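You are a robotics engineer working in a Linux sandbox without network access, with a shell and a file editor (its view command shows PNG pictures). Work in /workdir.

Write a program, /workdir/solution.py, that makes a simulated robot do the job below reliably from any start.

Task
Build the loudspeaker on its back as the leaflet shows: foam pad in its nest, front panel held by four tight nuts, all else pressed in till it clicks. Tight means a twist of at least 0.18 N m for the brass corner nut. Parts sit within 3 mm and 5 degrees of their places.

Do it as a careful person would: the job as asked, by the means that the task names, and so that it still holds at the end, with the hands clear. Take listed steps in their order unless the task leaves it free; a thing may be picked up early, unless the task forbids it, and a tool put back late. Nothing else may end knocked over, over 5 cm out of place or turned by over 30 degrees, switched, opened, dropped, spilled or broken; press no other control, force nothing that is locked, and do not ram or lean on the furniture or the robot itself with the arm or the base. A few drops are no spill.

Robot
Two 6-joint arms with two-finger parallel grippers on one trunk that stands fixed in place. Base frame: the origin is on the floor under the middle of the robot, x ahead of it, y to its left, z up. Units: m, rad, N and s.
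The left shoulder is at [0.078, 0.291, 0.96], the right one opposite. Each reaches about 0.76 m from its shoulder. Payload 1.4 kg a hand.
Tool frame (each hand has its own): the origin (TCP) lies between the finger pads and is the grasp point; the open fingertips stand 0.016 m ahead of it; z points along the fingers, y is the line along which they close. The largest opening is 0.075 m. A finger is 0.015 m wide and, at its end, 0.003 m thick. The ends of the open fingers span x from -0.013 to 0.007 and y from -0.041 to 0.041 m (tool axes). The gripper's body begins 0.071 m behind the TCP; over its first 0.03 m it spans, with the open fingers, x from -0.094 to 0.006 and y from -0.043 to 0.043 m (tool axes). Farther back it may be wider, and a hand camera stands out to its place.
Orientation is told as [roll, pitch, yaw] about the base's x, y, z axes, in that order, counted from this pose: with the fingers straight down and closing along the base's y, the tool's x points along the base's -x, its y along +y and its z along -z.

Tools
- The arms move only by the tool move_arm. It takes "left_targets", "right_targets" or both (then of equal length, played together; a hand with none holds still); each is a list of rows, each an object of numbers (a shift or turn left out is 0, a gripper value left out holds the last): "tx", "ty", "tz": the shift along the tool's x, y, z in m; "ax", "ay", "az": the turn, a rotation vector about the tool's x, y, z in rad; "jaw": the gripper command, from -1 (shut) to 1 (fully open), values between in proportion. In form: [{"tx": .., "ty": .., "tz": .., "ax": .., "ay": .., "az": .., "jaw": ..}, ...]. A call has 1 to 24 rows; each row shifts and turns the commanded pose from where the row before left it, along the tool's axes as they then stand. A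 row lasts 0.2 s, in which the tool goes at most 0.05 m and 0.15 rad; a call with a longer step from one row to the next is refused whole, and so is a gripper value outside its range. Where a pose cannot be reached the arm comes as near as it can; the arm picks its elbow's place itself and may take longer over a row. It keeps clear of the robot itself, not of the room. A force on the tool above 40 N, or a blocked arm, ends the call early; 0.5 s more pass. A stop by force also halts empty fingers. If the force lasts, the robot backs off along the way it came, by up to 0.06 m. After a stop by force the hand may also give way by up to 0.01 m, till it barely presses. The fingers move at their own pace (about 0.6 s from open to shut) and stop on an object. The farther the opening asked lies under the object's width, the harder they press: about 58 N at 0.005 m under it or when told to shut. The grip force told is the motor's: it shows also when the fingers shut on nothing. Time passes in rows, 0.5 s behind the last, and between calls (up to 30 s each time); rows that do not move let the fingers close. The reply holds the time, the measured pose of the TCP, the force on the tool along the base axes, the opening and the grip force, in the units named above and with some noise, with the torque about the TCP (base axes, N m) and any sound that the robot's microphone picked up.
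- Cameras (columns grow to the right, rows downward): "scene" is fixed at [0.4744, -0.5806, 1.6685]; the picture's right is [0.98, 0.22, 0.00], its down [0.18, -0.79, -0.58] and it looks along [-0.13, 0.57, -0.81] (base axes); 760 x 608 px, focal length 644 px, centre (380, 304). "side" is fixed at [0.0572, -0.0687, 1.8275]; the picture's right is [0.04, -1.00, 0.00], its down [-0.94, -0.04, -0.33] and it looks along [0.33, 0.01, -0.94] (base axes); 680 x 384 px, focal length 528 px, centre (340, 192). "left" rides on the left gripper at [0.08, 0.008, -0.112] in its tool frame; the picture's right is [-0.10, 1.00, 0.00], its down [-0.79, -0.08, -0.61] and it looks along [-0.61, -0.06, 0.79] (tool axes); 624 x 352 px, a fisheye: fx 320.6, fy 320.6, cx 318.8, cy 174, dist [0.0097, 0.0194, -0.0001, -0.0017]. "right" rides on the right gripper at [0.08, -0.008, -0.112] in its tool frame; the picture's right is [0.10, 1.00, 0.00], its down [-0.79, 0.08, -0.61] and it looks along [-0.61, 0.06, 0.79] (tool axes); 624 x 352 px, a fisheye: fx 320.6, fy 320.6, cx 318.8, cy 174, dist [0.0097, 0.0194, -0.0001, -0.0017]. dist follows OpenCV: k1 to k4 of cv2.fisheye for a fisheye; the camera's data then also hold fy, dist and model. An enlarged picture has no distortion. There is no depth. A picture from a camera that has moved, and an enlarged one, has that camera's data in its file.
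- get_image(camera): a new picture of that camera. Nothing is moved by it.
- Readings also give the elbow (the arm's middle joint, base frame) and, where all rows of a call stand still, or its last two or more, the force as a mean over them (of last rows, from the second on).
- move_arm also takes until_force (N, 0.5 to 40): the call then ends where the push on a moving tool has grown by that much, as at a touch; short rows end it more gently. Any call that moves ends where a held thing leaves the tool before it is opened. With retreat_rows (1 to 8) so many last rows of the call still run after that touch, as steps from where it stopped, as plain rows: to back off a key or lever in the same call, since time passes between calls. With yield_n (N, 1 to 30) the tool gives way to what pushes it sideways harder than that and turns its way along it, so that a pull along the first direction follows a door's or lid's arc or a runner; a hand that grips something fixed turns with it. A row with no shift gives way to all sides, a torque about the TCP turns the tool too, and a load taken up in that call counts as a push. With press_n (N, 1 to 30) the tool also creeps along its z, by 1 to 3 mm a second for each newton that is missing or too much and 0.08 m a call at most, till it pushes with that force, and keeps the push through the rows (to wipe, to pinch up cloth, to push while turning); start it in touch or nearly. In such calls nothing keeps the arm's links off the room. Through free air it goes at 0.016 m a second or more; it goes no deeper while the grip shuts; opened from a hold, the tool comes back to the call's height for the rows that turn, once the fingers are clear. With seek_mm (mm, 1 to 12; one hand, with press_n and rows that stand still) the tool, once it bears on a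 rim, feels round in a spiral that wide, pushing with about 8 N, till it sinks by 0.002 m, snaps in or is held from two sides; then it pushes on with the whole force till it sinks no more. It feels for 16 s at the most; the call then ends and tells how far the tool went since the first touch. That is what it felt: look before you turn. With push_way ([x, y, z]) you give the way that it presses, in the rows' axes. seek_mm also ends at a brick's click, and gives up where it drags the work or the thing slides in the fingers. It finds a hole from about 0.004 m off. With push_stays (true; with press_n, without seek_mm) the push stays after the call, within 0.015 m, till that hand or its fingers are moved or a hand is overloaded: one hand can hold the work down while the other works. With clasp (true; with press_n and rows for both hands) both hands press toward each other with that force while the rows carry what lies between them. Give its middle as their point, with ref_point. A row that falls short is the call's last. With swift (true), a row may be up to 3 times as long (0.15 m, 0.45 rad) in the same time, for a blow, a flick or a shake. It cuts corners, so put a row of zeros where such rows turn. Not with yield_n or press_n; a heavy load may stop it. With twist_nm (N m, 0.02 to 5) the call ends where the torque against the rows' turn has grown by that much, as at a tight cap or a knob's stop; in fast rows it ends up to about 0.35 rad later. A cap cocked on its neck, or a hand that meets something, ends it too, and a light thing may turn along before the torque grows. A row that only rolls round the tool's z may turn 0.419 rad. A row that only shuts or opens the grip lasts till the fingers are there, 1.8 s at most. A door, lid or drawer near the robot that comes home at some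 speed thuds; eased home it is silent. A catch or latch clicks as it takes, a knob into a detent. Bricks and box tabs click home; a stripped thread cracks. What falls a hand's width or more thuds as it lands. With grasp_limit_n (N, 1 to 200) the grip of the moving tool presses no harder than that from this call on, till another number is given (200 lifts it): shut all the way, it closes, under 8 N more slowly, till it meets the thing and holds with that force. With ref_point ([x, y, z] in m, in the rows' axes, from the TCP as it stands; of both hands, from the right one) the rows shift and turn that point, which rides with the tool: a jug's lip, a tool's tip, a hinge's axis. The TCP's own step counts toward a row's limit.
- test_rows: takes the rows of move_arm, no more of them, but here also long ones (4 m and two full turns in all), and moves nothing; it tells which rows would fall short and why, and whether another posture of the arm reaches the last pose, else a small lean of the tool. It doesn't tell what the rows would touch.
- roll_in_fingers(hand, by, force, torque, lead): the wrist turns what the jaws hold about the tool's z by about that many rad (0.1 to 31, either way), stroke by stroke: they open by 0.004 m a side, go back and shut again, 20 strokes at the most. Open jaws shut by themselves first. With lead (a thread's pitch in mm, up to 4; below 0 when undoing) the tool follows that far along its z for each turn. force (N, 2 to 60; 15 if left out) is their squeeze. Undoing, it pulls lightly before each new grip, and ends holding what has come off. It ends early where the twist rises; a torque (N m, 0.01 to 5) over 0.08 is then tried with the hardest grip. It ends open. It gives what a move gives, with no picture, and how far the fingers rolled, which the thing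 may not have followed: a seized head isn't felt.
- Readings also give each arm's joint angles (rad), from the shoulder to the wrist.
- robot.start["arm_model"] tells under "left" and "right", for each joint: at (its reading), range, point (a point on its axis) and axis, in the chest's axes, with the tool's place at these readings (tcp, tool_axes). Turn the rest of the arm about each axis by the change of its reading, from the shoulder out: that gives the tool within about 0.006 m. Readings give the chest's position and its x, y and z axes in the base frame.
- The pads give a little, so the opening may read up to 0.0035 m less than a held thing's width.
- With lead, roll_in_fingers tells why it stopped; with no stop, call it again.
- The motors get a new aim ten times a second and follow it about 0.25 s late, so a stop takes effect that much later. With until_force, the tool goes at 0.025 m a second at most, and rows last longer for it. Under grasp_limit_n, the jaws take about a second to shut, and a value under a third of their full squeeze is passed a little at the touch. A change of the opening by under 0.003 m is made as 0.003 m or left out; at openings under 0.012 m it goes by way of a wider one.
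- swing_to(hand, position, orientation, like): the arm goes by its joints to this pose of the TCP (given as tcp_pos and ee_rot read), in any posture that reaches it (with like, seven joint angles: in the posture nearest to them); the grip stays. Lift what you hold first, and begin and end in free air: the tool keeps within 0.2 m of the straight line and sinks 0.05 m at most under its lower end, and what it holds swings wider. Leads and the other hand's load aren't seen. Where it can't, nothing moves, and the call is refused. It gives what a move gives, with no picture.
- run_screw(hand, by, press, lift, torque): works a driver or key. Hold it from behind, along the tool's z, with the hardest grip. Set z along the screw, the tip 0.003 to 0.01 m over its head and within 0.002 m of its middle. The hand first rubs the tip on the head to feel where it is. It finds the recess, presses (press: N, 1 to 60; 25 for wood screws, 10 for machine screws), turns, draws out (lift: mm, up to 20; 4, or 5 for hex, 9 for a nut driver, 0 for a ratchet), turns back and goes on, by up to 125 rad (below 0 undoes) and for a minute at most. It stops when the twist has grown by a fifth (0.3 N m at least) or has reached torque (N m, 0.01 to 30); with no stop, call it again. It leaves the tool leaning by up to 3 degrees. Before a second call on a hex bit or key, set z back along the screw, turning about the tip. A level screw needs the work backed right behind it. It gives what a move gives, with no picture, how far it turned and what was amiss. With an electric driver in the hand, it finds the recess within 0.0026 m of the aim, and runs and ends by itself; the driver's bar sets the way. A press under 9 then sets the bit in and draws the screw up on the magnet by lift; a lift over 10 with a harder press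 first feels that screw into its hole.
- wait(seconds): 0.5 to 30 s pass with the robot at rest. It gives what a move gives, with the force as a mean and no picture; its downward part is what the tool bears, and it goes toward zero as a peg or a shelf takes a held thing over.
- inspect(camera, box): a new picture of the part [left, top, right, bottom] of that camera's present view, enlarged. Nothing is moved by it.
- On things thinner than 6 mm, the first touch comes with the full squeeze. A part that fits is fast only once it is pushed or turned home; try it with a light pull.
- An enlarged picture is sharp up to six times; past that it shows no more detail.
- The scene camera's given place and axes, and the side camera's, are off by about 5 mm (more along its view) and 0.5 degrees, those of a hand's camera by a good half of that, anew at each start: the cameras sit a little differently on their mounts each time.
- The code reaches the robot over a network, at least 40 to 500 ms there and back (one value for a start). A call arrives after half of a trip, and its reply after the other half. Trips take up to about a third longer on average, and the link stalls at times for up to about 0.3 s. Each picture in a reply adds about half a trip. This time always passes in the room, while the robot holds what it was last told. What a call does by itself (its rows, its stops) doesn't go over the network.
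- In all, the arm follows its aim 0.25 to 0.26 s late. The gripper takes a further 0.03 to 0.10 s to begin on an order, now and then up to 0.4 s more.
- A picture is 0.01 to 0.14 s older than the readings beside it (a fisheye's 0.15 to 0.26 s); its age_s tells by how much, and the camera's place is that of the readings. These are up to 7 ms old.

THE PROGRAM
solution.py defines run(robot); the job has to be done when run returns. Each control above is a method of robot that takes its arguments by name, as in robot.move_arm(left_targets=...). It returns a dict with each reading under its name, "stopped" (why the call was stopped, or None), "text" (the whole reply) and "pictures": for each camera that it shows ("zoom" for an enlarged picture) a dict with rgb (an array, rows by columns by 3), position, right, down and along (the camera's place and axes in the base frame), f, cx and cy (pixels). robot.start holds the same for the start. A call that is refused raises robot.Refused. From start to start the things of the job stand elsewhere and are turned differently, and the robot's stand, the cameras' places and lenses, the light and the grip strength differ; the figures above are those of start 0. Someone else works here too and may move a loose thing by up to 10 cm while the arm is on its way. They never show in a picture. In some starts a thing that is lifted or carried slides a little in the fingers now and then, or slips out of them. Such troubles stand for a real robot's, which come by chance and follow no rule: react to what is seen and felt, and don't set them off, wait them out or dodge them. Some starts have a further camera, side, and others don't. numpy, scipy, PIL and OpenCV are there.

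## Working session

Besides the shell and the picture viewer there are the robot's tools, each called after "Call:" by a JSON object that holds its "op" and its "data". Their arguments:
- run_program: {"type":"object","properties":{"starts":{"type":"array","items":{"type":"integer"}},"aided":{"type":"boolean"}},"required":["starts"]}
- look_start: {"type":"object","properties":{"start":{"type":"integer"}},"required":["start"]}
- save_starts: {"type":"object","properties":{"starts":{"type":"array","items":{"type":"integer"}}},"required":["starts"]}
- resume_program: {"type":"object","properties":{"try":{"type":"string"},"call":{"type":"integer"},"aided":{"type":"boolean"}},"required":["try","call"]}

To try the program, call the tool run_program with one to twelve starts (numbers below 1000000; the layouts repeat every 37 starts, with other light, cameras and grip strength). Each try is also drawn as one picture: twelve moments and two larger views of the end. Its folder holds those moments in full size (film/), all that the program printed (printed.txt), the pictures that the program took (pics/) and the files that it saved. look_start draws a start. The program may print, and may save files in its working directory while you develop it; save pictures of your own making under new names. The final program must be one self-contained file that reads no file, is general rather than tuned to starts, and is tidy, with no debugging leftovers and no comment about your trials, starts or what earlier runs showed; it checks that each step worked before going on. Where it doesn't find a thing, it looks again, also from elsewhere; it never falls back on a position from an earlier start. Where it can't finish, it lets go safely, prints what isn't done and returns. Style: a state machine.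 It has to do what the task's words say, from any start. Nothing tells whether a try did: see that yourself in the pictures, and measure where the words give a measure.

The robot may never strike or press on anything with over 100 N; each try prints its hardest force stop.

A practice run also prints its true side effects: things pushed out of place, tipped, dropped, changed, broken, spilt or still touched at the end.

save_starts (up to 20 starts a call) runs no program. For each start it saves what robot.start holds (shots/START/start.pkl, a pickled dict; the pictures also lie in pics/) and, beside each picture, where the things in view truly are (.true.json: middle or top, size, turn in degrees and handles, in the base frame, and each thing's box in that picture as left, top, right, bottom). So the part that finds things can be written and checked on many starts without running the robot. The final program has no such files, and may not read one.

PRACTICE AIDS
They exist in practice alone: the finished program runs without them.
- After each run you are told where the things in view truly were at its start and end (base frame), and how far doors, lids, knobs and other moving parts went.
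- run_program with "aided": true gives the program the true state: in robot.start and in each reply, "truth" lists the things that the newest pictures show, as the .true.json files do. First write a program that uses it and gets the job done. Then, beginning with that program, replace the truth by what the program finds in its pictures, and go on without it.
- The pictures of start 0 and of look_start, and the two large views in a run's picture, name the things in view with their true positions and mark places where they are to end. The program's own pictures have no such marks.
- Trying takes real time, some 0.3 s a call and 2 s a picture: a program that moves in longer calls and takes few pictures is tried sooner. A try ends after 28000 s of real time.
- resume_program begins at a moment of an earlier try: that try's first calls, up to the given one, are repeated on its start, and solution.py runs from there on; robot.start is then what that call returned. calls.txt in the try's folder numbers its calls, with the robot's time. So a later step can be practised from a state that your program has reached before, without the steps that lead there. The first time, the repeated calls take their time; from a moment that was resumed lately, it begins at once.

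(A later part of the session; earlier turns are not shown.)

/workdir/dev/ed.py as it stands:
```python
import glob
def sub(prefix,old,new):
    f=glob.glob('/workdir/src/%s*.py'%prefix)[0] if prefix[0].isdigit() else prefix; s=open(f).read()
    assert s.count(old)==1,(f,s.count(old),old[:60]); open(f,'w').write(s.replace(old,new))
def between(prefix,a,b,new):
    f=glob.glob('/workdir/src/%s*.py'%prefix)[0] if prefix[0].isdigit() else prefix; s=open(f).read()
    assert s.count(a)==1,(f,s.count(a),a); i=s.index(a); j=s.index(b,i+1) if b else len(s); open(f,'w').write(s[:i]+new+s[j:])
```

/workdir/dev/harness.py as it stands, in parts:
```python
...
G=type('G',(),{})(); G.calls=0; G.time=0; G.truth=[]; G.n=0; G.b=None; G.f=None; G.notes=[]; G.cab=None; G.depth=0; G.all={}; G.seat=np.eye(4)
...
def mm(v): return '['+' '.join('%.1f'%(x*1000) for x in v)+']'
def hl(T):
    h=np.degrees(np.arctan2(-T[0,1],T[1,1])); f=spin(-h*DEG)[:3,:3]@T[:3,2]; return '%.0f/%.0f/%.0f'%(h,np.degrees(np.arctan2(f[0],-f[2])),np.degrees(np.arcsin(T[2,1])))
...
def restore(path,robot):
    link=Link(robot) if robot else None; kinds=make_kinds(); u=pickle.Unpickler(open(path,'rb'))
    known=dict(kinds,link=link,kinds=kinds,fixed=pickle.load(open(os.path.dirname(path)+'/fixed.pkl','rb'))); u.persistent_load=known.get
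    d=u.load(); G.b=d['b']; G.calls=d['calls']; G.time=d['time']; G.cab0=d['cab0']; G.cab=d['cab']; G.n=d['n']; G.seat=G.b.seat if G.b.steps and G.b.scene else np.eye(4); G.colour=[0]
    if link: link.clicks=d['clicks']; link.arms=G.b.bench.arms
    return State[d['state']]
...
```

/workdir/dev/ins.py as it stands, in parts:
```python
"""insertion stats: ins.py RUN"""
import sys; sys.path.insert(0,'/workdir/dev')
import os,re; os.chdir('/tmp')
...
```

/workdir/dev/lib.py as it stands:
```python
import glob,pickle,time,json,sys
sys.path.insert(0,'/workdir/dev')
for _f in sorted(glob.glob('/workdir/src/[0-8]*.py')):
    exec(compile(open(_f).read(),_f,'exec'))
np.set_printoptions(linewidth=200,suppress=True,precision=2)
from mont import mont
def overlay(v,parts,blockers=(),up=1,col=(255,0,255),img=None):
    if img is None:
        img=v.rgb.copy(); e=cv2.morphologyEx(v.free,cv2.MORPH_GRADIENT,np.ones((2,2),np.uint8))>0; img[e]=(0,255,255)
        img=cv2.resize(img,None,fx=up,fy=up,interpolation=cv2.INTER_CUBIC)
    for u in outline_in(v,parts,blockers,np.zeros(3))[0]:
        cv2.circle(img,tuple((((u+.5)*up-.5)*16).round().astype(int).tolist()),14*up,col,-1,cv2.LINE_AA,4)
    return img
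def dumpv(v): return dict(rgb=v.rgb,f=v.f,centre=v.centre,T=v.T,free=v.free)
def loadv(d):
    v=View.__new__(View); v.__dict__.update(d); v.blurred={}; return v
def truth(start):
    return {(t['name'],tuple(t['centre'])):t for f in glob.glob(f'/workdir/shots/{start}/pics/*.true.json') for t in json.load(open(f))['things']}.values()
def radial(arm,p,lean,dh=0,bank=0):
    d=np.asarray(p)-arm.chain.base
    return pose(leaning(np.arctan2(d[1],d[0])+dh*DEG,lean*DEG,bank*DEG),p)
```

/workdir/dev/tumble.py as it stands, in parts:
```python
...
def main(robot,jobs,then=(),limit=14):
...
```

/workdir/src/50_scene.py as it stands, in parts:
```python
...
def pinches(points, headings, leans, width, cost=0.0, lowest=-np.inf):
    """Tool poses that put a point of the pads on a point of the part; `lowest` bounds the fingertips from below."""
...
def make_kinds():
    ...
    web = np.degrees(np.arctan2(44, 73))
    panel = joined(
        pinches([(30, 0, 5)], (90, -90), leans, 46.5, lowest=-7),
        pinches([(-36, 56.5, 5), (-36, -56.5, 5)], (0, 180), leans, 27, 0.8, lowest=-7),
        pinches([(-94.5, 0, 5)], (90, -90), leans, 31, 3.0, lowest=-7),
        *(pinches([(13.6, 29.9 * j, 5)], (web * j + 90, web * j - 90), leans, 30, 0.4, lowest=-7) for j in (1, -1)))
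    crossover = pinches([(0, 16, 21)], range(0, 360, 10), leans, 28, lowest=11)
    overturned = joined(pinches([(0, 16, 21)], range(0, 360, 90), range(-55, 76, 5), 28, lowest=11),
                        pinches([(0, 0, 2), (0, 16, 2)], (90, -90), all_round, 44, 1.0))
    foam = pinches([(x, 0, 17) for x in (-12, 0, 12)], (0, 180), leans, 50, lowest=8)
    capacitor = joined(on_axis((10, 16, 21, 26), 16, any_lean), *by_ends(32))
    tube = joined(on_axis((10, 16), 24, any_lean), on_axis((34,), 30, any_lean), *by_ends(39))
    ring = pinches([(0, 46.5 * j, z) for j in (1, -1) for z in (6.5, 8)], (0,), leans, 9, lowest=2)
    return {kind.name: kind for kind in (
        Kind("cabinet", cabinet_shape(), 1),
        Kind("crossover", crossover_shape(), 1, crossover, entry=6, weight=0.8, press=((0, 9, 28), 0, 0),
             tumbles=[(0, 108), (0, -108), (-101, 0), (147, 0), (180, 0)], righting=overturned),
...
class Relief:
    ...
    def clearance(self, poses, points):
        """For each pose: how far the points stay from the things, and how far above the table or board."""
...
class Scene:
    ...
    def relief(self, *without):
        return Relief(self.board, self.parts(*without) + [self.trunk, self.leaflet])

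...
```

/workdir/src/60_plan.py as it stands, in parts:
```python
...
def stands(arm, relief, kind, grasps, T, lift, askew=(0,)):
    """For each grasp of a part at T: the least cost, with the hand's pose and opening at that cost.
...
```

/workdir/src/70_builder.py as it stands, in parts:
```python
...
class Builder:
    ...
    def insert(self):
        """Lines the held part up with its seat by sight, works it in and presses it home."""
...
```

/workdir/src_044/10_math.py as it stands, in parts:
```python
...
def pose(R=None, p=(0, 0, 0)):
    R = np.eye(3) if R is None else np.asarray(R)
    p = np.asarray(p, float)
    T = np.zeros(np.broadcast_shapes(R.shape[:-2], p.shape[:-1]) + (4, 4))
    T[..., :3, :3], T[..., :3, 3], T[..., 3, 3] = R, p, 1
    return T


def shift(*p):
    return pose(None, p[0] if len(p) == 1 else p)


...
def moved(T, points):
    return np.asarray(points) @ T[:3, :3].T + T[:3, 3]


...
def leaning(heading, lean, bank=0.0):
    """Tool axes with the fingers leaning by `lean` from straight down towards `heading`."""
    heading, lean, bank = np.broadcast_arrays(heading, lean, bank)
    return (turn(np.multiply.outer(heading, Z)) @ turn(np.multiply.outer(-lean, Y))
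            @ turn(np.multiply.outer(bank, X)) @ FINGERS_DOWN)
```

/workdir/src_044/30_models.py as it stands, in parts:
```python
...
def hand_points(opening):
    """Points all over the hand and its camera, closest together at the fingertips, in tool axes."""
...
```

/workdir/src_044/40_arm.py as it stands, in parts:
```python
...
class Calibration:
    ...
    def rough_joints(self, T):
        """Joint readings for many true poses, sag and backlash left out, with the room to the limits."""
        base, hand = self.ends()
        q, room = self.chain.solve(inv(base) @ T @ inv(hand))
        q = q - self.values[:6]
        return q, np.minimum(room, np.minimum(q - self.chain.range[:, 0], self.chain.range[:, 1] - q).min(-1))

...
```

```bash
cd /workdir && cat > /tmp/e3.py <<'E'
import sys; sys.path.insert(0,'/workdir/dev')
from ed import *
sub('50','(90, -90), all_round, 44, 1.0))','''(90, -90), all_round, 44, 1.0),
                        pinches([(0, 0, 2)], (0, 180), all_round, 70, 6.0))''')
E
python3 /tmp/e3.py; head -2 runs/044_start26/index.txt
cat > solution.py <<'E'
import sys,os; sys.path.insert(0,'/workdir/dev')
import tumble
J={0:([('nut',[(0,90,0),(0,170,0)]),('tweeter',[(0,85,0)])],(3,4)),
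   1:([('crossover',[(-101,0,0),(180,0,0)]),('tweeter',[(0,85,0),(0,180,0)]),('nut',[(0,90,0)])],()),
   2:([('crossover',[(0,90,0)]),('woofer',[(0,60,0)]),('tweeter',[(0,85,0),(0,155,0)])],()),
   3:([('tweeter',[(0,85,.05)]),('crossover',[(0,-90,.05)]),('nut',[(0,90,.03)]),('woofer',[(0,50,.04)])],()),
   4:([('crossover',[(90,0,.04)]),('woofer',[(0,70,.02)]),('nut',[(0,90,0)]),('tweeter',[(0,60,.07)])],())}
def run(robot): tumble.main(robot,*J[{57:0,60:1,42:2,50:3,51:4}[int(os.getcwd().split('start')[-1])]])
E
```

```text
0.000 /workdir/runs/044_start26/ck0000.pkl
68.200 /workdir/runs/044_start26/ck0052.pkl
```

Call:
{"op": "run_program", "data": {"starts": [57,60,42,50,51], "aided": true}}

```text
start 57: the program ran to its end; ended at 682 s after 304 calls; force stops 0; side effects: none; picture: runs/045_start57/film.png
truly, at the start (base frame, m): yellow foam pad middle [0.501, 0.319, 0.784], turned -90.0 degrees; cream front panel middle [0.426, 0.172, 0.789], turned -90.0 degrees; green crossover board middle [0.277, 0.354, 0.785], turned -153.0 degrees; blue capacitor middle [0.607, 0.369, 0.768], turned -23.0 degrees; brass corner nut middle [0.293, -0.107, 0.776], turned -65.0 degrees; brass corner nut middle [0.321, -0.194, 0.776], turned -90.0 degrees; brass corner nut middle [0.321, -0.252, 0.776], turned -90.0 degrees; brass corner nut middle [0.312, -0.305, 0.776], turned 132.0 degrees; woofer middle [0.506, -0.166, 0.803], turned -90.0 degrees; silver trim ring middle [0.506, -0.306, 0.775], turned -90.0 degrees; tweeter middle [0.398, -0.146, 0.786], turned -90.0 degrees; grey port tube middle [0.406, -0.187, 0.785], turned -10.0 degrees; grey port tube middle [0.388, -0.438, 0.773], turned -16.0 degrees; speaker cabinet middle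 [0.426, -0.006, 0.823], turned -90.0 degrees; speaker work board middle [0.426, -0.006, 0.773], turned -90.0 degrees; loudspeaker leaflet middle [0.68, -0.091, 0.893], turned -89.0 degrees
truly, at the end (base frame, m): yellow foam pad middle [0.501, 0.319, 0.784], turned -90.0 degrees; cream front panel middle [0.424, -0.004, 0.86], turned -91.0 degrees; green crossover board middle [0.277, 0.354, 0.785], turned -153.0 degrees; blue capacitor middle [0.607, 0.369, 0.768], turned -23.0 degrees; brass corner nut middle [0.327, -0.06, 0.87], turned 153.0 degrees; brass corner nut middle [0.321, -0.194, 0.776], turned -90.0 degrees; brass corner nut middle [0.321, -0.252, 0.776], turned -90.0 degrees; brass corner nut middle [0.312, -0.305, 0.776], turned 132.0 degrees; woofer middle [0.506, -0.166, 0.803], turned -90.0 degrees; silver trim ring middle [0.506, -0.306, 0.775], turned -90.0 degrees; tweeter middle [0.37, -0.143, 0.786], turned -170.0 degrees; grey port tube middle [0.404, -0.192, 0.784], turned -89.0 degrees; grey port tube middle [0.388, -0.438, 0.773], turned -16.0 degrees; lighter trigger middle [0.565, 0.656, 0.788], slid to -0.0 (shut 0.0, open 0.003)
truly, parts that move: lighter trigger slides from 0 (shut) to 3 (open) mm: -0 at the start, -0 to -0 on the way, -0 at the end
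nut[0, 90]=6/t0 nut[0, 170]=6/t0 ->t0; twe[0, 85]=66/t67 ->t0;
left: [] t 682 cpu 139 tweeter:search

start 60: the program ran to its end; ended at 372 s after 184 calls; force stops 0; side effects: none; picture: runs/045_start60/film.png
truly, at the start (base frame, m): yellow foam pad middle [0.501, 0.269, 0.784], turned -90.0 degrees; cream front panel middle [0.426, 0.122, 0.789], turned -90.0 degrees; green crossover board middle [0.28, 0.269, 0.785], turned -137.0 degrees; blue capacitor middle [0.397, 0.244, 0.779], turned 47.0 degrees; brass corner nut middle [0.321, -0.186, 0.776], turned -90.0 degrees; brass corner nut middle [0.321, -0.244, 0.776], turned -90.0 degrees; brass corner nut middle [0.289, -0.281, 0.776], turned 81.0 degrees; brass corner nut middle [0.321, -0.36, 0.776], turned -90.0 degrees; woofer middle [0.506, -0.216, 0.803], turned -90.0 degrees; silver trim ring middle [0.506, -0.356, 0.775], turned -90.0 degrees; tweeter middle [0.524, -0.454, 0.78], turned 0.0 degrees; grey port tube middle [0.355, -0.222, 0.785], turned 19.0 degrees; grey port tube middle [0.311, -0.418, 0.785], turned -171.0 degrees; speaker cabinet middle [0.426, -0.056, 0.823], turned -90.0 degrees; speaker work board middle [0.426, -0.056, 0.773], turned -90.0 degrees; loudspeaker leaflet middle [0.685, -0.136, 0.893], turned -90.0 degrees
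truly, at the end (base frame, m): yellow foam pad middle [0.501, 0.269, 0.784], turned -90.0 degrees; cream front panel middle [0.426, 0.122, 0.789], turned -90.0 degrees; green crossover board middle [0.28, 0.269, 0.785], turned -137.0 degrees; blue capacitor middle [0.399, 0.244, 0.779], turned -6.0 degrees; brass corner nut middle [0.377, -0.193, 0.776], turned -60.0 degrees; brass corner nut middle [0.321, -0.244, 0.776], turned -90.0 degrees; brass corner nut middle [0.289, -0.281, 0.776], turned 81.0 degrees; brass corner nut middle [0.321, -0.36, 0.776], turned -90.0 degrees; woofer middle [0.506, -0.216, 0.803], turned -90.0 degrees; silver trim ring middle [0.506, -0.356, 0.775], turned -90.0 degrees; tweeter middle [0.366, -0.469, 0.775], turned -38.0 degrees; grey port tube middle [0.36, -0.228, 0.784], turned -58.0 degrees; grey port tube middle [0.312, -0.423, 0.784], turned -92.0 degrees; speaker cabinet middle [0.426, -0.056, 0.823], turned -90.0 degrees; speaker work board middle [0.426, -0.056, 0.773], turned -90.0 degrees; loudspeaker leaflet middle [0.685, -0.136, 0.893], turned -90.0 degrees
truly, parts that move: lighter trigger slides from 0 (shut) to 3 (open) mm: -0 at the start, -0 to -0 on the way, -0 at the end; coffee mill crank turns from 0 (shut) to 360 (open) degrees: 0 at the start, 0 to 0 on the way, 0 at the end; music box lid turns from 0 (shut) to 100 (open) degrees: -0 at the start, -0 to -0 on the way, -0 at the end
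cro[-101, 0]=1/t0 cro[180, 0]=1/t0 ->t0; twe[0, 85]=0/t0 twe[0, 180]=0/t0 ->t0; nut[0, 90]=90/t90 ->t0;
left: ['nut'] t 372 cpu 136 tweeter:search

start 42: the program ran to its end; ended at 503 s after 253 calls; force stops 0; side effects: none; picture: runs/045_start42/film.png
truly, at the start (base frame, m): yellow foam pad middle [0.494, 0.39, 0.784], turned 8.0 degrees; cream front panel middle [0.426, 0.222, 0.789], turned -90.0 degrees; green crossover board middle [0.339, 0.415, 0.785], turned -143.0 degrees; blue capacitor middle [0.326, 0.347, 0.779], turned -39.0 degrees; brass corner nut middle [0.321, -0.086, 0.776], turned -90.0 degrees; brass corner nut middle [0.321, -0.144, 0.776], turned -90.0 degrees; brass corner nut middle [0.321, -0.202, 0.776], turned -90.0 degrees; brass corner nut middle [0.321, -0.26, 0.776], turned -90.0 degrees; woofer middle [0.506, -0.116, 0.803], turned -90.0 degrees; silver trim ring middle [0.506, -0.256, 0.775], turned -90.0 degrees; tweeter middle [0.37, -0.277, 0.786], turned 49.0 degrees; grey port tube middle [0.386, -0.063, 0.785], turned 124.0 degrees; grey port tube middle [0.287, -0.321, 0.785], turned -63.0 degrees; speaker cabinet middle [0.426, 0.044, 0.823], turned -90.0 degrees; speaker work board middle [0.426, 0.044, 0.773], turned -90.0 degrees; loudspeaker leaflet middle [0.68, -0.045, 0.893], turned -90.0 degrees
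truly, at the end (base frame, m): yellow foam pad middle [0.494, 0.39, 0.784], turned 8.0 degrees; cream front panel middle [0.426, 0.222, 0.789], turned -90.0 degrees; green crossover board middle [0.341, 0.492, 0.774], turned -141.0 degrees; blue capacitor middle [0.327, 0.348, 0.779], turned 47.0 degrees; brass corner nut middle [0.321, -0.086, 0.776], turned -90.0 degrees; brass corner nut middle [0.321, -0.144, 0.776], turned -90.0 degrees; brass corner nut middle [0.321, -0.202, 0.776], turned -90.0 degrees; brass corner nut middle [0.321, -0.26, 0.776], turned -90.0 degrees; woofer middle [0.335, -0.397, 0.792], turned -57.0 degrees; silver trim ring middle [0.506, -0.256, 0.775], turned -90.0 degrees; tweeter middle [0.366, -0.255, 0.786], turned -16.0 degrees; grey port tube middle [0.391, -0.061, 0.784], turned 45.0 degrees; grey port tube middle [0.262, -0.352, 0.773], turned -161.0 degrees; coffee pot middle [0.62, -0.363, 0.805], turned 90.0 degrees; speaker cabinet middle [0.426, 0.044, 0.823], turned -90.0 degrees; speaker work board middle [0.426, 0.044, 0.773], turned -90.0 degrees
truly, parts that move: lighter trigger slides from 0 (shut) to 3 (open) mm: -0 at the start, -0 to -0 on the way, -0 at the end; music box lid turns from 0 (shut) to 100 (open) degrees: -0 at the start, -0 to -0 on the way, -0 at the end
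cro[0, 90]=108/t108 ->t0; woo[0, 60]=60/t60 ->t0; twe[0, 85]=67/t67 twe[0, 155]=179/t180 ->t0;
left: ['tweeter'] t 503 cpu 152 tweeter:search

start 50: the program ran to its end; ended at 291 s after 160 calls; force stops 0; side effects: none; picture: runs/045_start50/film.png
truly, at the start (base frame, m): yellow foam pad middle [0.501, 0.319, 0.784], turned -90.0 degrees; cream front panel middle [0.426, 0.172, 0.789], turned -90.0 degrees; green crossover board middle [0.277, 0.331, 0.785], turned 134.0 degrees; blue capacitor middle [0.488, 0.368, 0.779], turned 177.0 degrees; brass corner nut middle [0.305, -0.102, 0.776], turned 32.0 degrees; brass corner nut middle [0.321, -0.194, 0.776], turned -90.0 degrees; brass corner nut middle [0.321, -0.252, 0.776], turned -90.0 degrees; brass corner nut middle [0.321, -0.31, 0.776], turned -90.0 degrees; woofer middle [0.506, -0.166, 0.803], turned -90.0 degrees; silver trim ring middle [0.506, -0.306, 0.775], turned -90.0 degrees; tweeter middle [0.282, -0.398, 0.781], turned -28.0 degrees; grey port tube middle [0.508, -0.399, 0.78], turned -91.0 degrees; grey port tube middle [0.418, -0.416, 0.773], turned -129.0 degrees; speaker cabinet middle [0.426, -0.006, 0.823], turned -90.0 degrees; speaker work board middle [0.426, -0.006, 0.773], turned -90.0 degrees; loudspeaker leaflet middle [0.678, -0.1, 0.893], turned -90.0 degrees
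truly, at the end (base frame, m): yellow foam pad middle [0.501, 0.319, 0.784], turned -90.0 degrees; cream front panel middle [0.426, 0.172, 0.789], turned -90.0 degrees; green crossover board middle [0.277, 0.331, 0.785], turned 135.0 degrees; blue capacitor middle [0.488, 0.368, 0.779], turned 177.0 degrees; brass corner nut middle [0.305, -0.102, 0.776], turned 32.0 degrees; brass corner nut middle [0.321, -0.194, 0.776], turned -90.0 degrees; brass corner nut middle [0.321, -0.252, 0.776], turned -90.0 degrees; brass corner nut middle [0.321, -0.31, 0.776], turned -90.0 degrees; woofer middle [0.45, -0.131, 0.803], turned -13.0 degrees; silver trim ring middle [0.506, -0.306, 0.775], turned -90.0 degrees; tweeter middle [0.328, -0.123, 0.786], turned -79.0 degrees; grey port tube middle [0.508, -0.399, 0.78], turned -90.0 degrees; grey port tube middle [0.418, -0.416, 0.773], turned -129.0 degrees; speaker cabinet middle [0.426, -0.006, 0.823], turned -90.0 degrees; speaker work board middle [0.426, -0.006, 0.773], turned -90.0 degrees; loudspeaker leaflet middle [0.678, -0.1, 0.893], turned -90.0 degrees
truly, parts that move: lighter trigger slides from 0 (shut) to 3 (open) mm: -0 at the start, -0 to -0 on the way, -0 at the end; music box lid turns from 0 (shut) to 100 (open) degrees: -0 at the start, -0 to -0 on the way, -0 at the end
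twe[0, 85]=0/t0 ->t0; cro[0, -90]=0/t0 ->t0; nut[0, 90]=6/t0 ->t0; woo[0, 50]=60/t60 ->t0;
left: ['woofer'] t 291 cpu 112 tweeter:search nut:noway

start 51: the program ran to its end; ended at 368 s after 160 calls; force stops 0; side effects: none; picture: runs/045_start51/film.png
truly, at the start (base frame, m): yellow foam pad middle [0.427, 0.399, 0.784], turned 29.0 degrees; cream front panel middle [0.376, 0.222, 0.789], turned -90.0 degrees; green crossover board middle [0.233, 0.423, 0.787], turned -98.0 degrees; blue capacitor middle [0.232, 0.245, 0.779], turned -52.0 degrees; brass corner nut middle [0.271, -0.086, 0.776], turned -90.0 degrees; brass corner nut middle [0.238, -0.132, 0.776], turned -42.0 degrees; brass corner nut middle [0.238, -0.183, 0.776], turned -104.0 degrees; brass corner nut middle [0.271, -0.26, 0.776], turned -90.0 degrees; woofer middle [0.456, -0.116, 0.803], turned -90.0 degrees; silver trim ring middle [0.456, -0.256, 0.775], turned -90.0 degrees; tweeter middle [0.275, -0.357, 0.775], turned 105.0 degrees; grey port tube middle [0.368, -0.396, 0.773], turned 92.0 degrees; grey port tube middle [0.337, -0.145, 0.784], turned -90.0 degrees; speaker cabinet middle [0.376, 0.044, 0.823], turned -90.0 degrees; speaker work board middle [0.376, 0.044, 0.773], turned -90.0 degrees; loudspeaker leaflet middle [0.628, -0.05, 0.893], turned -90.0 degrees
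truly, at the end (base frame, m): yellow foam pad middle [0.427, 0.399, 0.784], turned 29.0 degrees; cream front panel middle [0.376, 0.222, 0.789], turned -90.0 degrees; green crossover board middle [0.233, 0.423, 0.786], turned -98.0 degrees; blue capacitor middle [0.232, 0.245, 0.779], turned -52.0 degrees; brass corner nut middle [0.271, -0.086, 0.776], turned -90.0 degrees; brass corner nut middle [0.238, -0.132, 0.776], turned -42.0 degrees; brass corner nut middle [0.238, -0.183, 0.776], turned -104.0 degrees; brass corner nut middle [0.271, -0.26, 0.776], turned -90.0 degrees; woofer middle [0.492, -0.393, 0.792], turned -12.0 degrees; silver trim ring middle [0.456, -0.256, 0.775], turned -90.0 degrees; tweeter middle [0.335, -0.274, 0.786], turned -106.0 degrees; grey port tube middle [0.368, -0.396, 0.773], turned 92.0 degrees; grey port tube middle [0.337, -0.145, 0.784], turned -90.0 degrees; coffee pot middle [0.579, -0.366, 0.805], turned 98.0 degrees; speaker cabinet middle [0.376, 0.044, 0.823], turned -90.0 degrees; speaker work board middle [0.376, 0.044, 0.773], turned -90.0 degrees
truly, parts that move: lighter trigger slides from 0 (shut) to 3 (open) mm: -0 at the start, -0 to -0 on the way, -0 at the end; music box lid turns from 0 (shut) to 100 (open) degrees: -0 at the start, -0 to -0 on the way, -0 at the end; coffee mill crank turns from 0 (shut) to 360 (open) degrees: 0 at the start, 0 to 0 on the way, 0 at the end
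cro[90, 0]=21/t21 ->t21; woo[0, 70]=0/t0 ->t0; nut[0, 90]=0/t0 ->t0; twe[0, 60]=66/t67 ->t0;
left: ['tweeter'] t 367 cpu 126 woofer:search
```

```bash
cd /workdir && for s in 57 60 42 50 51; do echo == $s; grep -E "^LAY|plan |search (tweeter|woofer)|^   see" runs/045_start$s/log.txt | awk '/^   see/{ if (n<1) printf "   [%s %s t%s %s %s]\n", $2,$5,$12,$(NF-1),$NF; n++; next} {n=0; print}' | cut -c1-125 | grep -v "^   \[" ; done; grep -B8 "^SEARCH" runs/045_start{57,60,42,50,51}/log.txt | grep "see " | cut -c10-150
```

```text
== 57
   search woofer 23 0.66[80.0 -160.2 32.4]
   search tweeter 23 0.73[-27.8 -140.2 15.0]
LAY none nut [0, 90]
LAY none nut [0, 90]
LAY none nut [0, 170]
LAY none nut [0, 170]
   plan nut right 1.9 final -75/-7/-5 151/-5/0 G [-2.9 0.0 21.3] open [44.5 44.5]
LAY tweeter [0, 85] 5.2 -90/-25/-0 45/60/0
   search tweeter 5 0.41[-19.8 -310.7 20.8]
   plan tweeter right 2.6 relay to [-62.3 -144.0 24.0] -105/-26/-0 60/40/0 G [-4.6 0.0 24.0] open [66.0 66.0]
   plan tweeter right 2.7 final -75/-15/-0 151/-15/0 G [1.6 0.0 32.9] open [66.0 66.0]
   plan panel left 2.7 final 0/10/0 1/10/0 G [-38.0 56.5 10.7] open [49.0 49.0]
   plan nut left 2.5 final -165/-4/-2 60/-10/0 G [-1.9 0.0 21.5] open [44.5 44.5]
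== 60
   search woofer 25 0.63[80.6 -160.4 32.3]
   search tweeter 25 0.51[98.1 -398.7 6.3]
LAY none crossover [-101, 0]
LAY none crossover [-101, 0]
LAY none crossover [180, 0]
LAY none crossover [180, 0]
   plan crossover left 10.9 final -38/25/0 10/25/0 G [-8.6 14.5 30.2] open [50.0 39.0]
LAY tweeter [0, 85] 3.5 -76/42/7 -135/-20/0
   search tweeter 8 0.65[-58.3 -414.2 4.6] 0.42[-64.7 -180.4 19.4]
LAY none tweeter [0, 180]
LAY none tweeter [0, 180]
   plan tweeter right 2.2 final -135/-5/-0 -75/-5/0 G [-0.1 0.0 33.0] open [66.0 66.0]
LAY nut [0, 90] 6.7 60/55/-0 90/-35/0
   plan nut right 3.4 relay to [-50.0 -146.0 21.4] -89/45/0 -90/-25/0 G [9.9 0.0 15.1] open [44.5 44.5]
   plan nut right 1.4 final -75/0/0 -60/0/0 G [-1.0 0.0 19.0] open [44.5 44.5]
== 42
   search woofer 22 0.60[80.9 -160.6 31.3] 0.21[106.8 -206.1 40.9]
   search tweeter 22 0.64[-55.4 -321.1 18.9] 0.35[-49.2 -107.2 21.8]
LAY crossover [0, 90] 5.2 126/-45/-0 -0/45/0
   plan crossover left 4.1 relay to [-79.0 461.6 22.2] -7/53/0 135/-35/0 G [-4.3 16.0 25.3] open [50.0 50.0]
   plan crossover left 3.6 final 9/20/-0 59/20/0 G [-3.9 9.2 30.9] open [50.0 39.0]
LAY woofer [0, 60] 3.1 15/30/-0 -135/-30/0
   plan woofer right 2.4 relay to [-92.9 -442.9 52.7] 43/30/-1 -135/-30/0 G [4.1 0.0 63.2] open [44.0 44.0]
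   plan woofer right 2.0 final -120/-5/-0 164/-5/0 G [3.0 0.0 65.8] open [44.0 44.0]
LAY tweeter [0, 85] 4.6 135/-35/0 -0/50/0
LAY tweeter [0, 155] 10.4 -26/-39/10 -0/50/0
   plan tweeter right 5.8 relay to [-45.5 -314.6 25.9] 75/-39/1 -45/55/0 G [-4.6 0.0 8.2] open [66.0 66.0]
   search tweeter 5 0.59[-58.7 -299.4 15.2] 0.38[-34.9 -102.7 18.1]
   plan tweeter right 3.6 final 15/30/-0 29/30/0 G [-4.3 0.0 34.4] open [66.0 66.0]
== 50
   search woofer 25 0.76[80.0 -160.2 31.9] 0.18[16.1 -108.4 40.3]
   search tweeter 25 0.56[-144.5 -393.2 10.0]
LAY tweeter [0, 85] 1.8 89/-19/0 45/25/0
   search tweeter 7 0.76[-97.2 -117.5 15.7] 0.35[80.0 -398.5 9.4]
   plan tweeter right 2.8 final -75/-20/0 150/-20/0 G [2.5 0.0 32.7] open [66.0 66.0]
LAY none crossover [0, -90]
LAY none crossover [0, -90]
   plan crossover left 3.0 final 84/-0/0 -140/0/0 G [-1.5 14.7 33.0] open [50.0 50.0]
LAY none nut [0, 90]
LAY none nut [0, 90]
   plan failed no way to take the nut to its place
   plan nut right 1.4 final 120/-0/-0 150/0/0 G [-1.0 0.0 19.0] open [44.5 44.5]
LAY woofer [0, 50] 2.6 15/25/-0 90/-25/0
   plan woofer right 2.5 relay to [20.0 -134.1 63.2] -90/30/0 -90/-30/0 G [4.1 0.0 63.2] open [44.0 44.0]
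   plan woofer right 1.9 final -75/0/0 150/0/0 G [-1.0 0.0 64.0] open [44.0 44.0]
== 51
   search woofer 25 0.70[80.1 -160.5 32.0] 0.15[18.7 -106.8 38.7]
   search tweeter 25 0.67[-99.9 -402.0 5.0] 0.37[-44.8 -189.5 21.8] 0.35[-11.5 -440.6 12.4]
LAY none crossover [90, 0]
LAY none crossover [90, 0]
   plan crossover left 3.8 final 54/8/-12 60/25/0 G [-2.6 11.6 29.6] open [50.0 39.0]
LAY woofer [0, 70] 3.6 -90/-35/-0 -0/35/0
   search woofer 8 0.71[115.7 -438.7 21.5] 0.15[-188.7 -204.8 30.6]
   plan woofer right 2.5 final -0/20/0 60/20/0 G [-2.2 0.0 66.0] open [44.0 44.0]
LAY none nut [0, 90]
LAY none nut [0, 90]
   plan nut right 1.5 final -45/0/0 150/0/0 G [-1.0 0.0 19.0] open [44.5 44.5]
LAY tweeter [0, 60] 2.5 90/-30/0 -0/30/0
   plan tweeter right 3.5 relay to [-42.8 -324.9 31.3] 1/21/0 -120/-45/0 G [5.7 0.0 31.3] open [66.0 66.0]
   plan tweeter right 3.0 final 15/25/-0 30/25/0 G [-3.3 0.0 34.7] open [66.0 66.0]
start57/log.txt-   see tweeter r -90/-27/-0 0.56 moved [0.7 -0.7 0.0] 0.7deg tilt 2 err [0.6 2.8 4.6] y-90 t0 #8
start57/log.txt-   see tweeter r 105/-10/0 0.18 moved [0.0 0.0 0.0] 0.0deg tilt 85 err [18.2 0.2 -1.4] y3 t67 #10
start57/log.txt-   see tweeter r -120/-1/0 0.22 moved [0.0 0.0 0.0] 0.0deg tilt 85 err [18.2 0.2 -1.4] y3 t67 #11
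start60/log.txt-   see tweeter r 60/-10/-0 0.12 moved [0.0 0.0 0.0] 0.0deg tilt 89 err [24.4 26.6 -6.9] y-38 t0 #10
start60/log.txt-   see tweeter r -150/-1/0 0.17 moved [0.0 0.0 0.0] 0.0deg tilt 89 err [24.4 26.6 -6.9] y-38 t0 #11
start42/log.txt-   see tweeter r 75/-38/-2 0.60 moved [0.0 -0.2 0.2] 0.1deg tilt 177 err [1.8 1.2 0.2] y-128 t180 #29
start42/log.txt-   see tweeter r -105/-10/0 0.12 moved [0.0 0.0 0.0] 0.0deg tilt 84 err [-20.5 21.8 -6.4] y-16 t0 #31
start42/log.txt-   see tweeter r -15/8/0 0.15 moved [0.0 0.0 0.0] 0.0deg tilt 84 err [-20.5 21.8 -6.4] y-16 t0 #32
start50/log.txt-   see tweeter r 89/-19/0 0.71 moved [0.5 0.9 0.1] 0.4deg tilt 41 err [5.0 -1.3 -1.3] y-27 t42 #3
start50/log.txt-   see tweeter r -75/-10/0 0.16 moved [0.0 0.0 0.0] 0.0deg tilt 85 err [21.9 21.7 -56.4] y-79 t0 #5
start50/log.txt-   see tweeter r 15/8/-0 0.20 moved [0.0 0.0 0.0] 0.0deg tilt 85 err [21.9 21.7 -56.4] y-79 t0 #6
start51/log.txt-   see woofer r -90/-35/0 0.92 moved [-0.1 -0.2 -0.2] 0.1deg tilt 0 err [0.5 1.8 0.6] y-90 t0 #6
start51/log.txt-   see woofer r -120/-10/1 0.16 moved [0.0 0.0 0.0] 0.0deg tilt 69 err [42.4 1.6 -31.8] y-12 t0 #8
start51/log.txt-   see woofer r -30/17/-0 0.21 moved [0.0 0.0 0.0] 0.0deg tilt 69 err [42.4 1.6 -31.8] y-12 t0 #9
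```

```bash
cd /workdir && grep -n -B6 -A6 "plan failed" runs/045_start50/log.txt | cut -c1-160; cat dev/t9.py; grep -h "see nut" runs/04[345]*/log.txt | grep " t0 " | awk '{print $12}' | sort -n | uniq -c | tr '\n' ' '
```

```text
68-LOOK nut c107 t201 u102 r399
69-   see nut r -60/-10/-0 0.79 moved [-1.2 -0.3 -0.1] 0.2deg tilt 5 err [3.3 1.9 0.2] y32 t0 #12
70-LAY none nut [0, 90]
71-LOOK nut c109 t203 u103 r402
72-   see nut r -60/-10/-0 0.75 moved [0.7 -0.1 -0.4] 0.7deg tilt 6 err [2.6 2.0 0.6] y32 t0 #13
73-PLAN nut c111 t205 u104 r405
74:   plan failed no way to take the nut to its place
75-LOOK nut c111 t205 u104 r406
76-   see nut r 135/-10/0 0.65 moved [-1.1 -0.8 1.2] 0.2deg tilt 0 err [2.3 0.8 -0.7] y-90 t0 #14
77-PLAN nut c116 t216 u105 r416
78-   plan nut right 1.4 final 120/-0/-0 150/0/0 G [-1.0 0.0 19.0] open [44.5 44.5]
79-LOOK woofer c116 t216 u105 r416
80-   see woofer r -90/-10/1 0.91 moved [-0.8 -0.3 0.9] 0.3deg tilt 0 err [1.5 0.9 -0.3] y-90 t0 #15
from harness import *
restore(sys.argv[1],None)
b=G.b; S=b.scene; th=b.thing; kind=th.kind
S.trunk=(trunk_shape(),S.board@inv(shift(G.cab0[0],G.cab0[1],.7705)))
print(kind.name,mm(moved(inv(S.board),th.middle)),th.T[:3,2])
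for slide in ((0,0),(.03,0),(0,-.03)):
  S.move_assembly(shift(*slide,0)@S.board); relief=S.relief(); print('slide',slide)
  for arm in b.bench.arms:
    poses=(th.T@kind.spins()[None]@kind.grasps.G[:,None]).reshape(-1,4,4)
    width=np.repeat(kind.grasps.width,len(kind.spins()))
    for w in np.unique(width):
        ok=(poses[:,2,2]<-.45)&(np.abs(poses[:,2,1])<.55)&(width==w)
        room=np.minimum(*(arm.calibration.rough_joints(shift(0,0,up)@poses)[1] for up in (0,PICK_LIFT)))
        ok2=ok&(room>.04)
        if not ok2.any(): continue
        P=poses[ok2]; pts=hand_points(w+.011)
        res={}
        for nm,r in dict(all=relief,own=Relief(S.board,[th.part]),trunk=Relief(S.board,[S.trunk]),rest=Relief(S.board,S.parts(th))).items():
            c,a=r.clearance(P,pts); res[nm]=c
        for i in np.argsort(-np.minimum(res['all'],a))[:3]: print('    ',arm.side,w,hl(P[i]),*['%s %.1f'%(k,v[i]*1000) for k,v in res.items()],'room %.2f'%room[ok2][i], 'above %.1f'%(a[i]*1000))
    c=stands(arm,relief,kind,kind.grasps,th.T,PICK_LIFT)[0]; print('  finite',np.isfinite(c).sum(),c.min())
    159 0      23 1       2 2       2 3       2 4       6 5       7 6       2 7       4 36       4 38       2 40       2 45       4 53       8 54 
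```

```bash
cd /workdir/dev && export OMP_NUM_THREADS=1 OPENBLAS_NUM_THREADS=1; cat > t20.py <<'E'
from harness import *
restore('/workdir/runs/045_start50/ck0109.pkl',None)
b=G.b; S=b.scene; th=b.thing; kind=th.kind
for t in S.things: print(t.kind.name,mm(moved(inv(S.board),t.middle)),end='; ')
for T in (th.T,shift(th.T[:3,3])):
  for arm in b.bench.arms:
    c,P,o=stands(arm,S.relief(),kind,kind.grasps,T,PICK_LIFT); print(arm.side,np.isfinite(c).sum(),c.min(),hl(P[c.argmin()]))
arm=b.bench.arms[1]
for h in (-120,-105,-90,-75,-60,150,165,180):
    print(h,[(l,'%.2f'%arm.calibration.rough_joints(shift(0,0,.042)@P)[1][0],'%.1f'%(S.relief().clearance(P,hand_points(.0335))[0][0]*1000)) for l in (-15,-10,-5,0) for P in [pose(leaning(h*DEG,l*DEG),th.middle+.0135*Z)[None]]])
E
python3 t20.py
```

```text
cabinet [0.0 0.0 52.2]; panel [0.0 178.0 18.5]; woofer [80.0 -160.2 31.9]; ring [80.1 -301.2 4.4]; foam [75.2 325.7 13.0]; crossover [-149.7 337.4 14.9]; tube [-7.6 -410.9 2.5]; nut [-105.0 -246.7 5.5]; nut [-123.9 -98.5 5.3]; nut [-105.3 -188.5 5.0]; nut [-105.1 -305.0 5.5]; tweeter [-100.2 -118.6 15.3]; left 0 inf -0/-31/-4
right 1 5.166957390988253 165/-10/3
left 0 inf -0/-35/0
right 0 inf -0/-35/0
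-120 [(-15, '-0.61', '-22.7'), (-10, '-0.63', '-22.4'), (-5, '-0.65', '-21.9'), (0, '-0.67', '-21.3')]
-105 [(-15, '-0.28', '-22.7'), (-10, '-0.31', '-22.4'), (-5, '-0.34', '-21.9'), (0, '-0.37', '-21.3')]
-90 [(-15, '0.03', '-22.7'), (-10, '-0.01', '-22.4'), (-5, '-0.05', '-21.9'), (0, '-0.09', '-21.3')]
-75 [(-15, '0.32', '-19.6'), (-10, '0.28', '-22.4'), (-5, '0.23', '-21.9'), (0, '0.19', '-21.3')]
-60 [(-15, '0.39', '-15.6'), (-10, '0.39', '-14.6'), (-5, '0.39', '-18.2'), (0, '0.39', '-17.3')]
150 [(-15, '0.40', '-30.6'), (-10, '0.36', '-30.5'), (-5, '0.31', '-30.2'), (0, '0.26', '-19.2')]
165 [(-15, '0.11', '-19.0'), (-10, '0.07', '-19.9'), (-5, '0.03', '-20.6'), (0, '-0.02', '-31.2')]
180 [(-15, '-0.20', '-20.8'), (-10, '-0.23', '-21.1'), (-5, '-0.27', '-21.3'), (0, '-0.30', '-21.3')]
```

```bash
cd /workdir && cat > solution.py <<'E'
import sys,os; sys.path.insert(0,'/workdir/dev')
import tumble,harness
def run(robot):
    if os.getcwd().endswith('start79'): tumble.main(robot,[('nut',[(0,90,0),(0,165,0)]),('crossover',[(0,90,0),(0,170,0)])],(0,3,4))
    else: harness.main(robot,limit=22,stop=lambda b,s:harness.G.time>3800)
E
df -h /workdir | tail -1; du -sh runs
```

```text
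/dev/vda        252G  7.0G   75G   9% /
5.4G	runs
```

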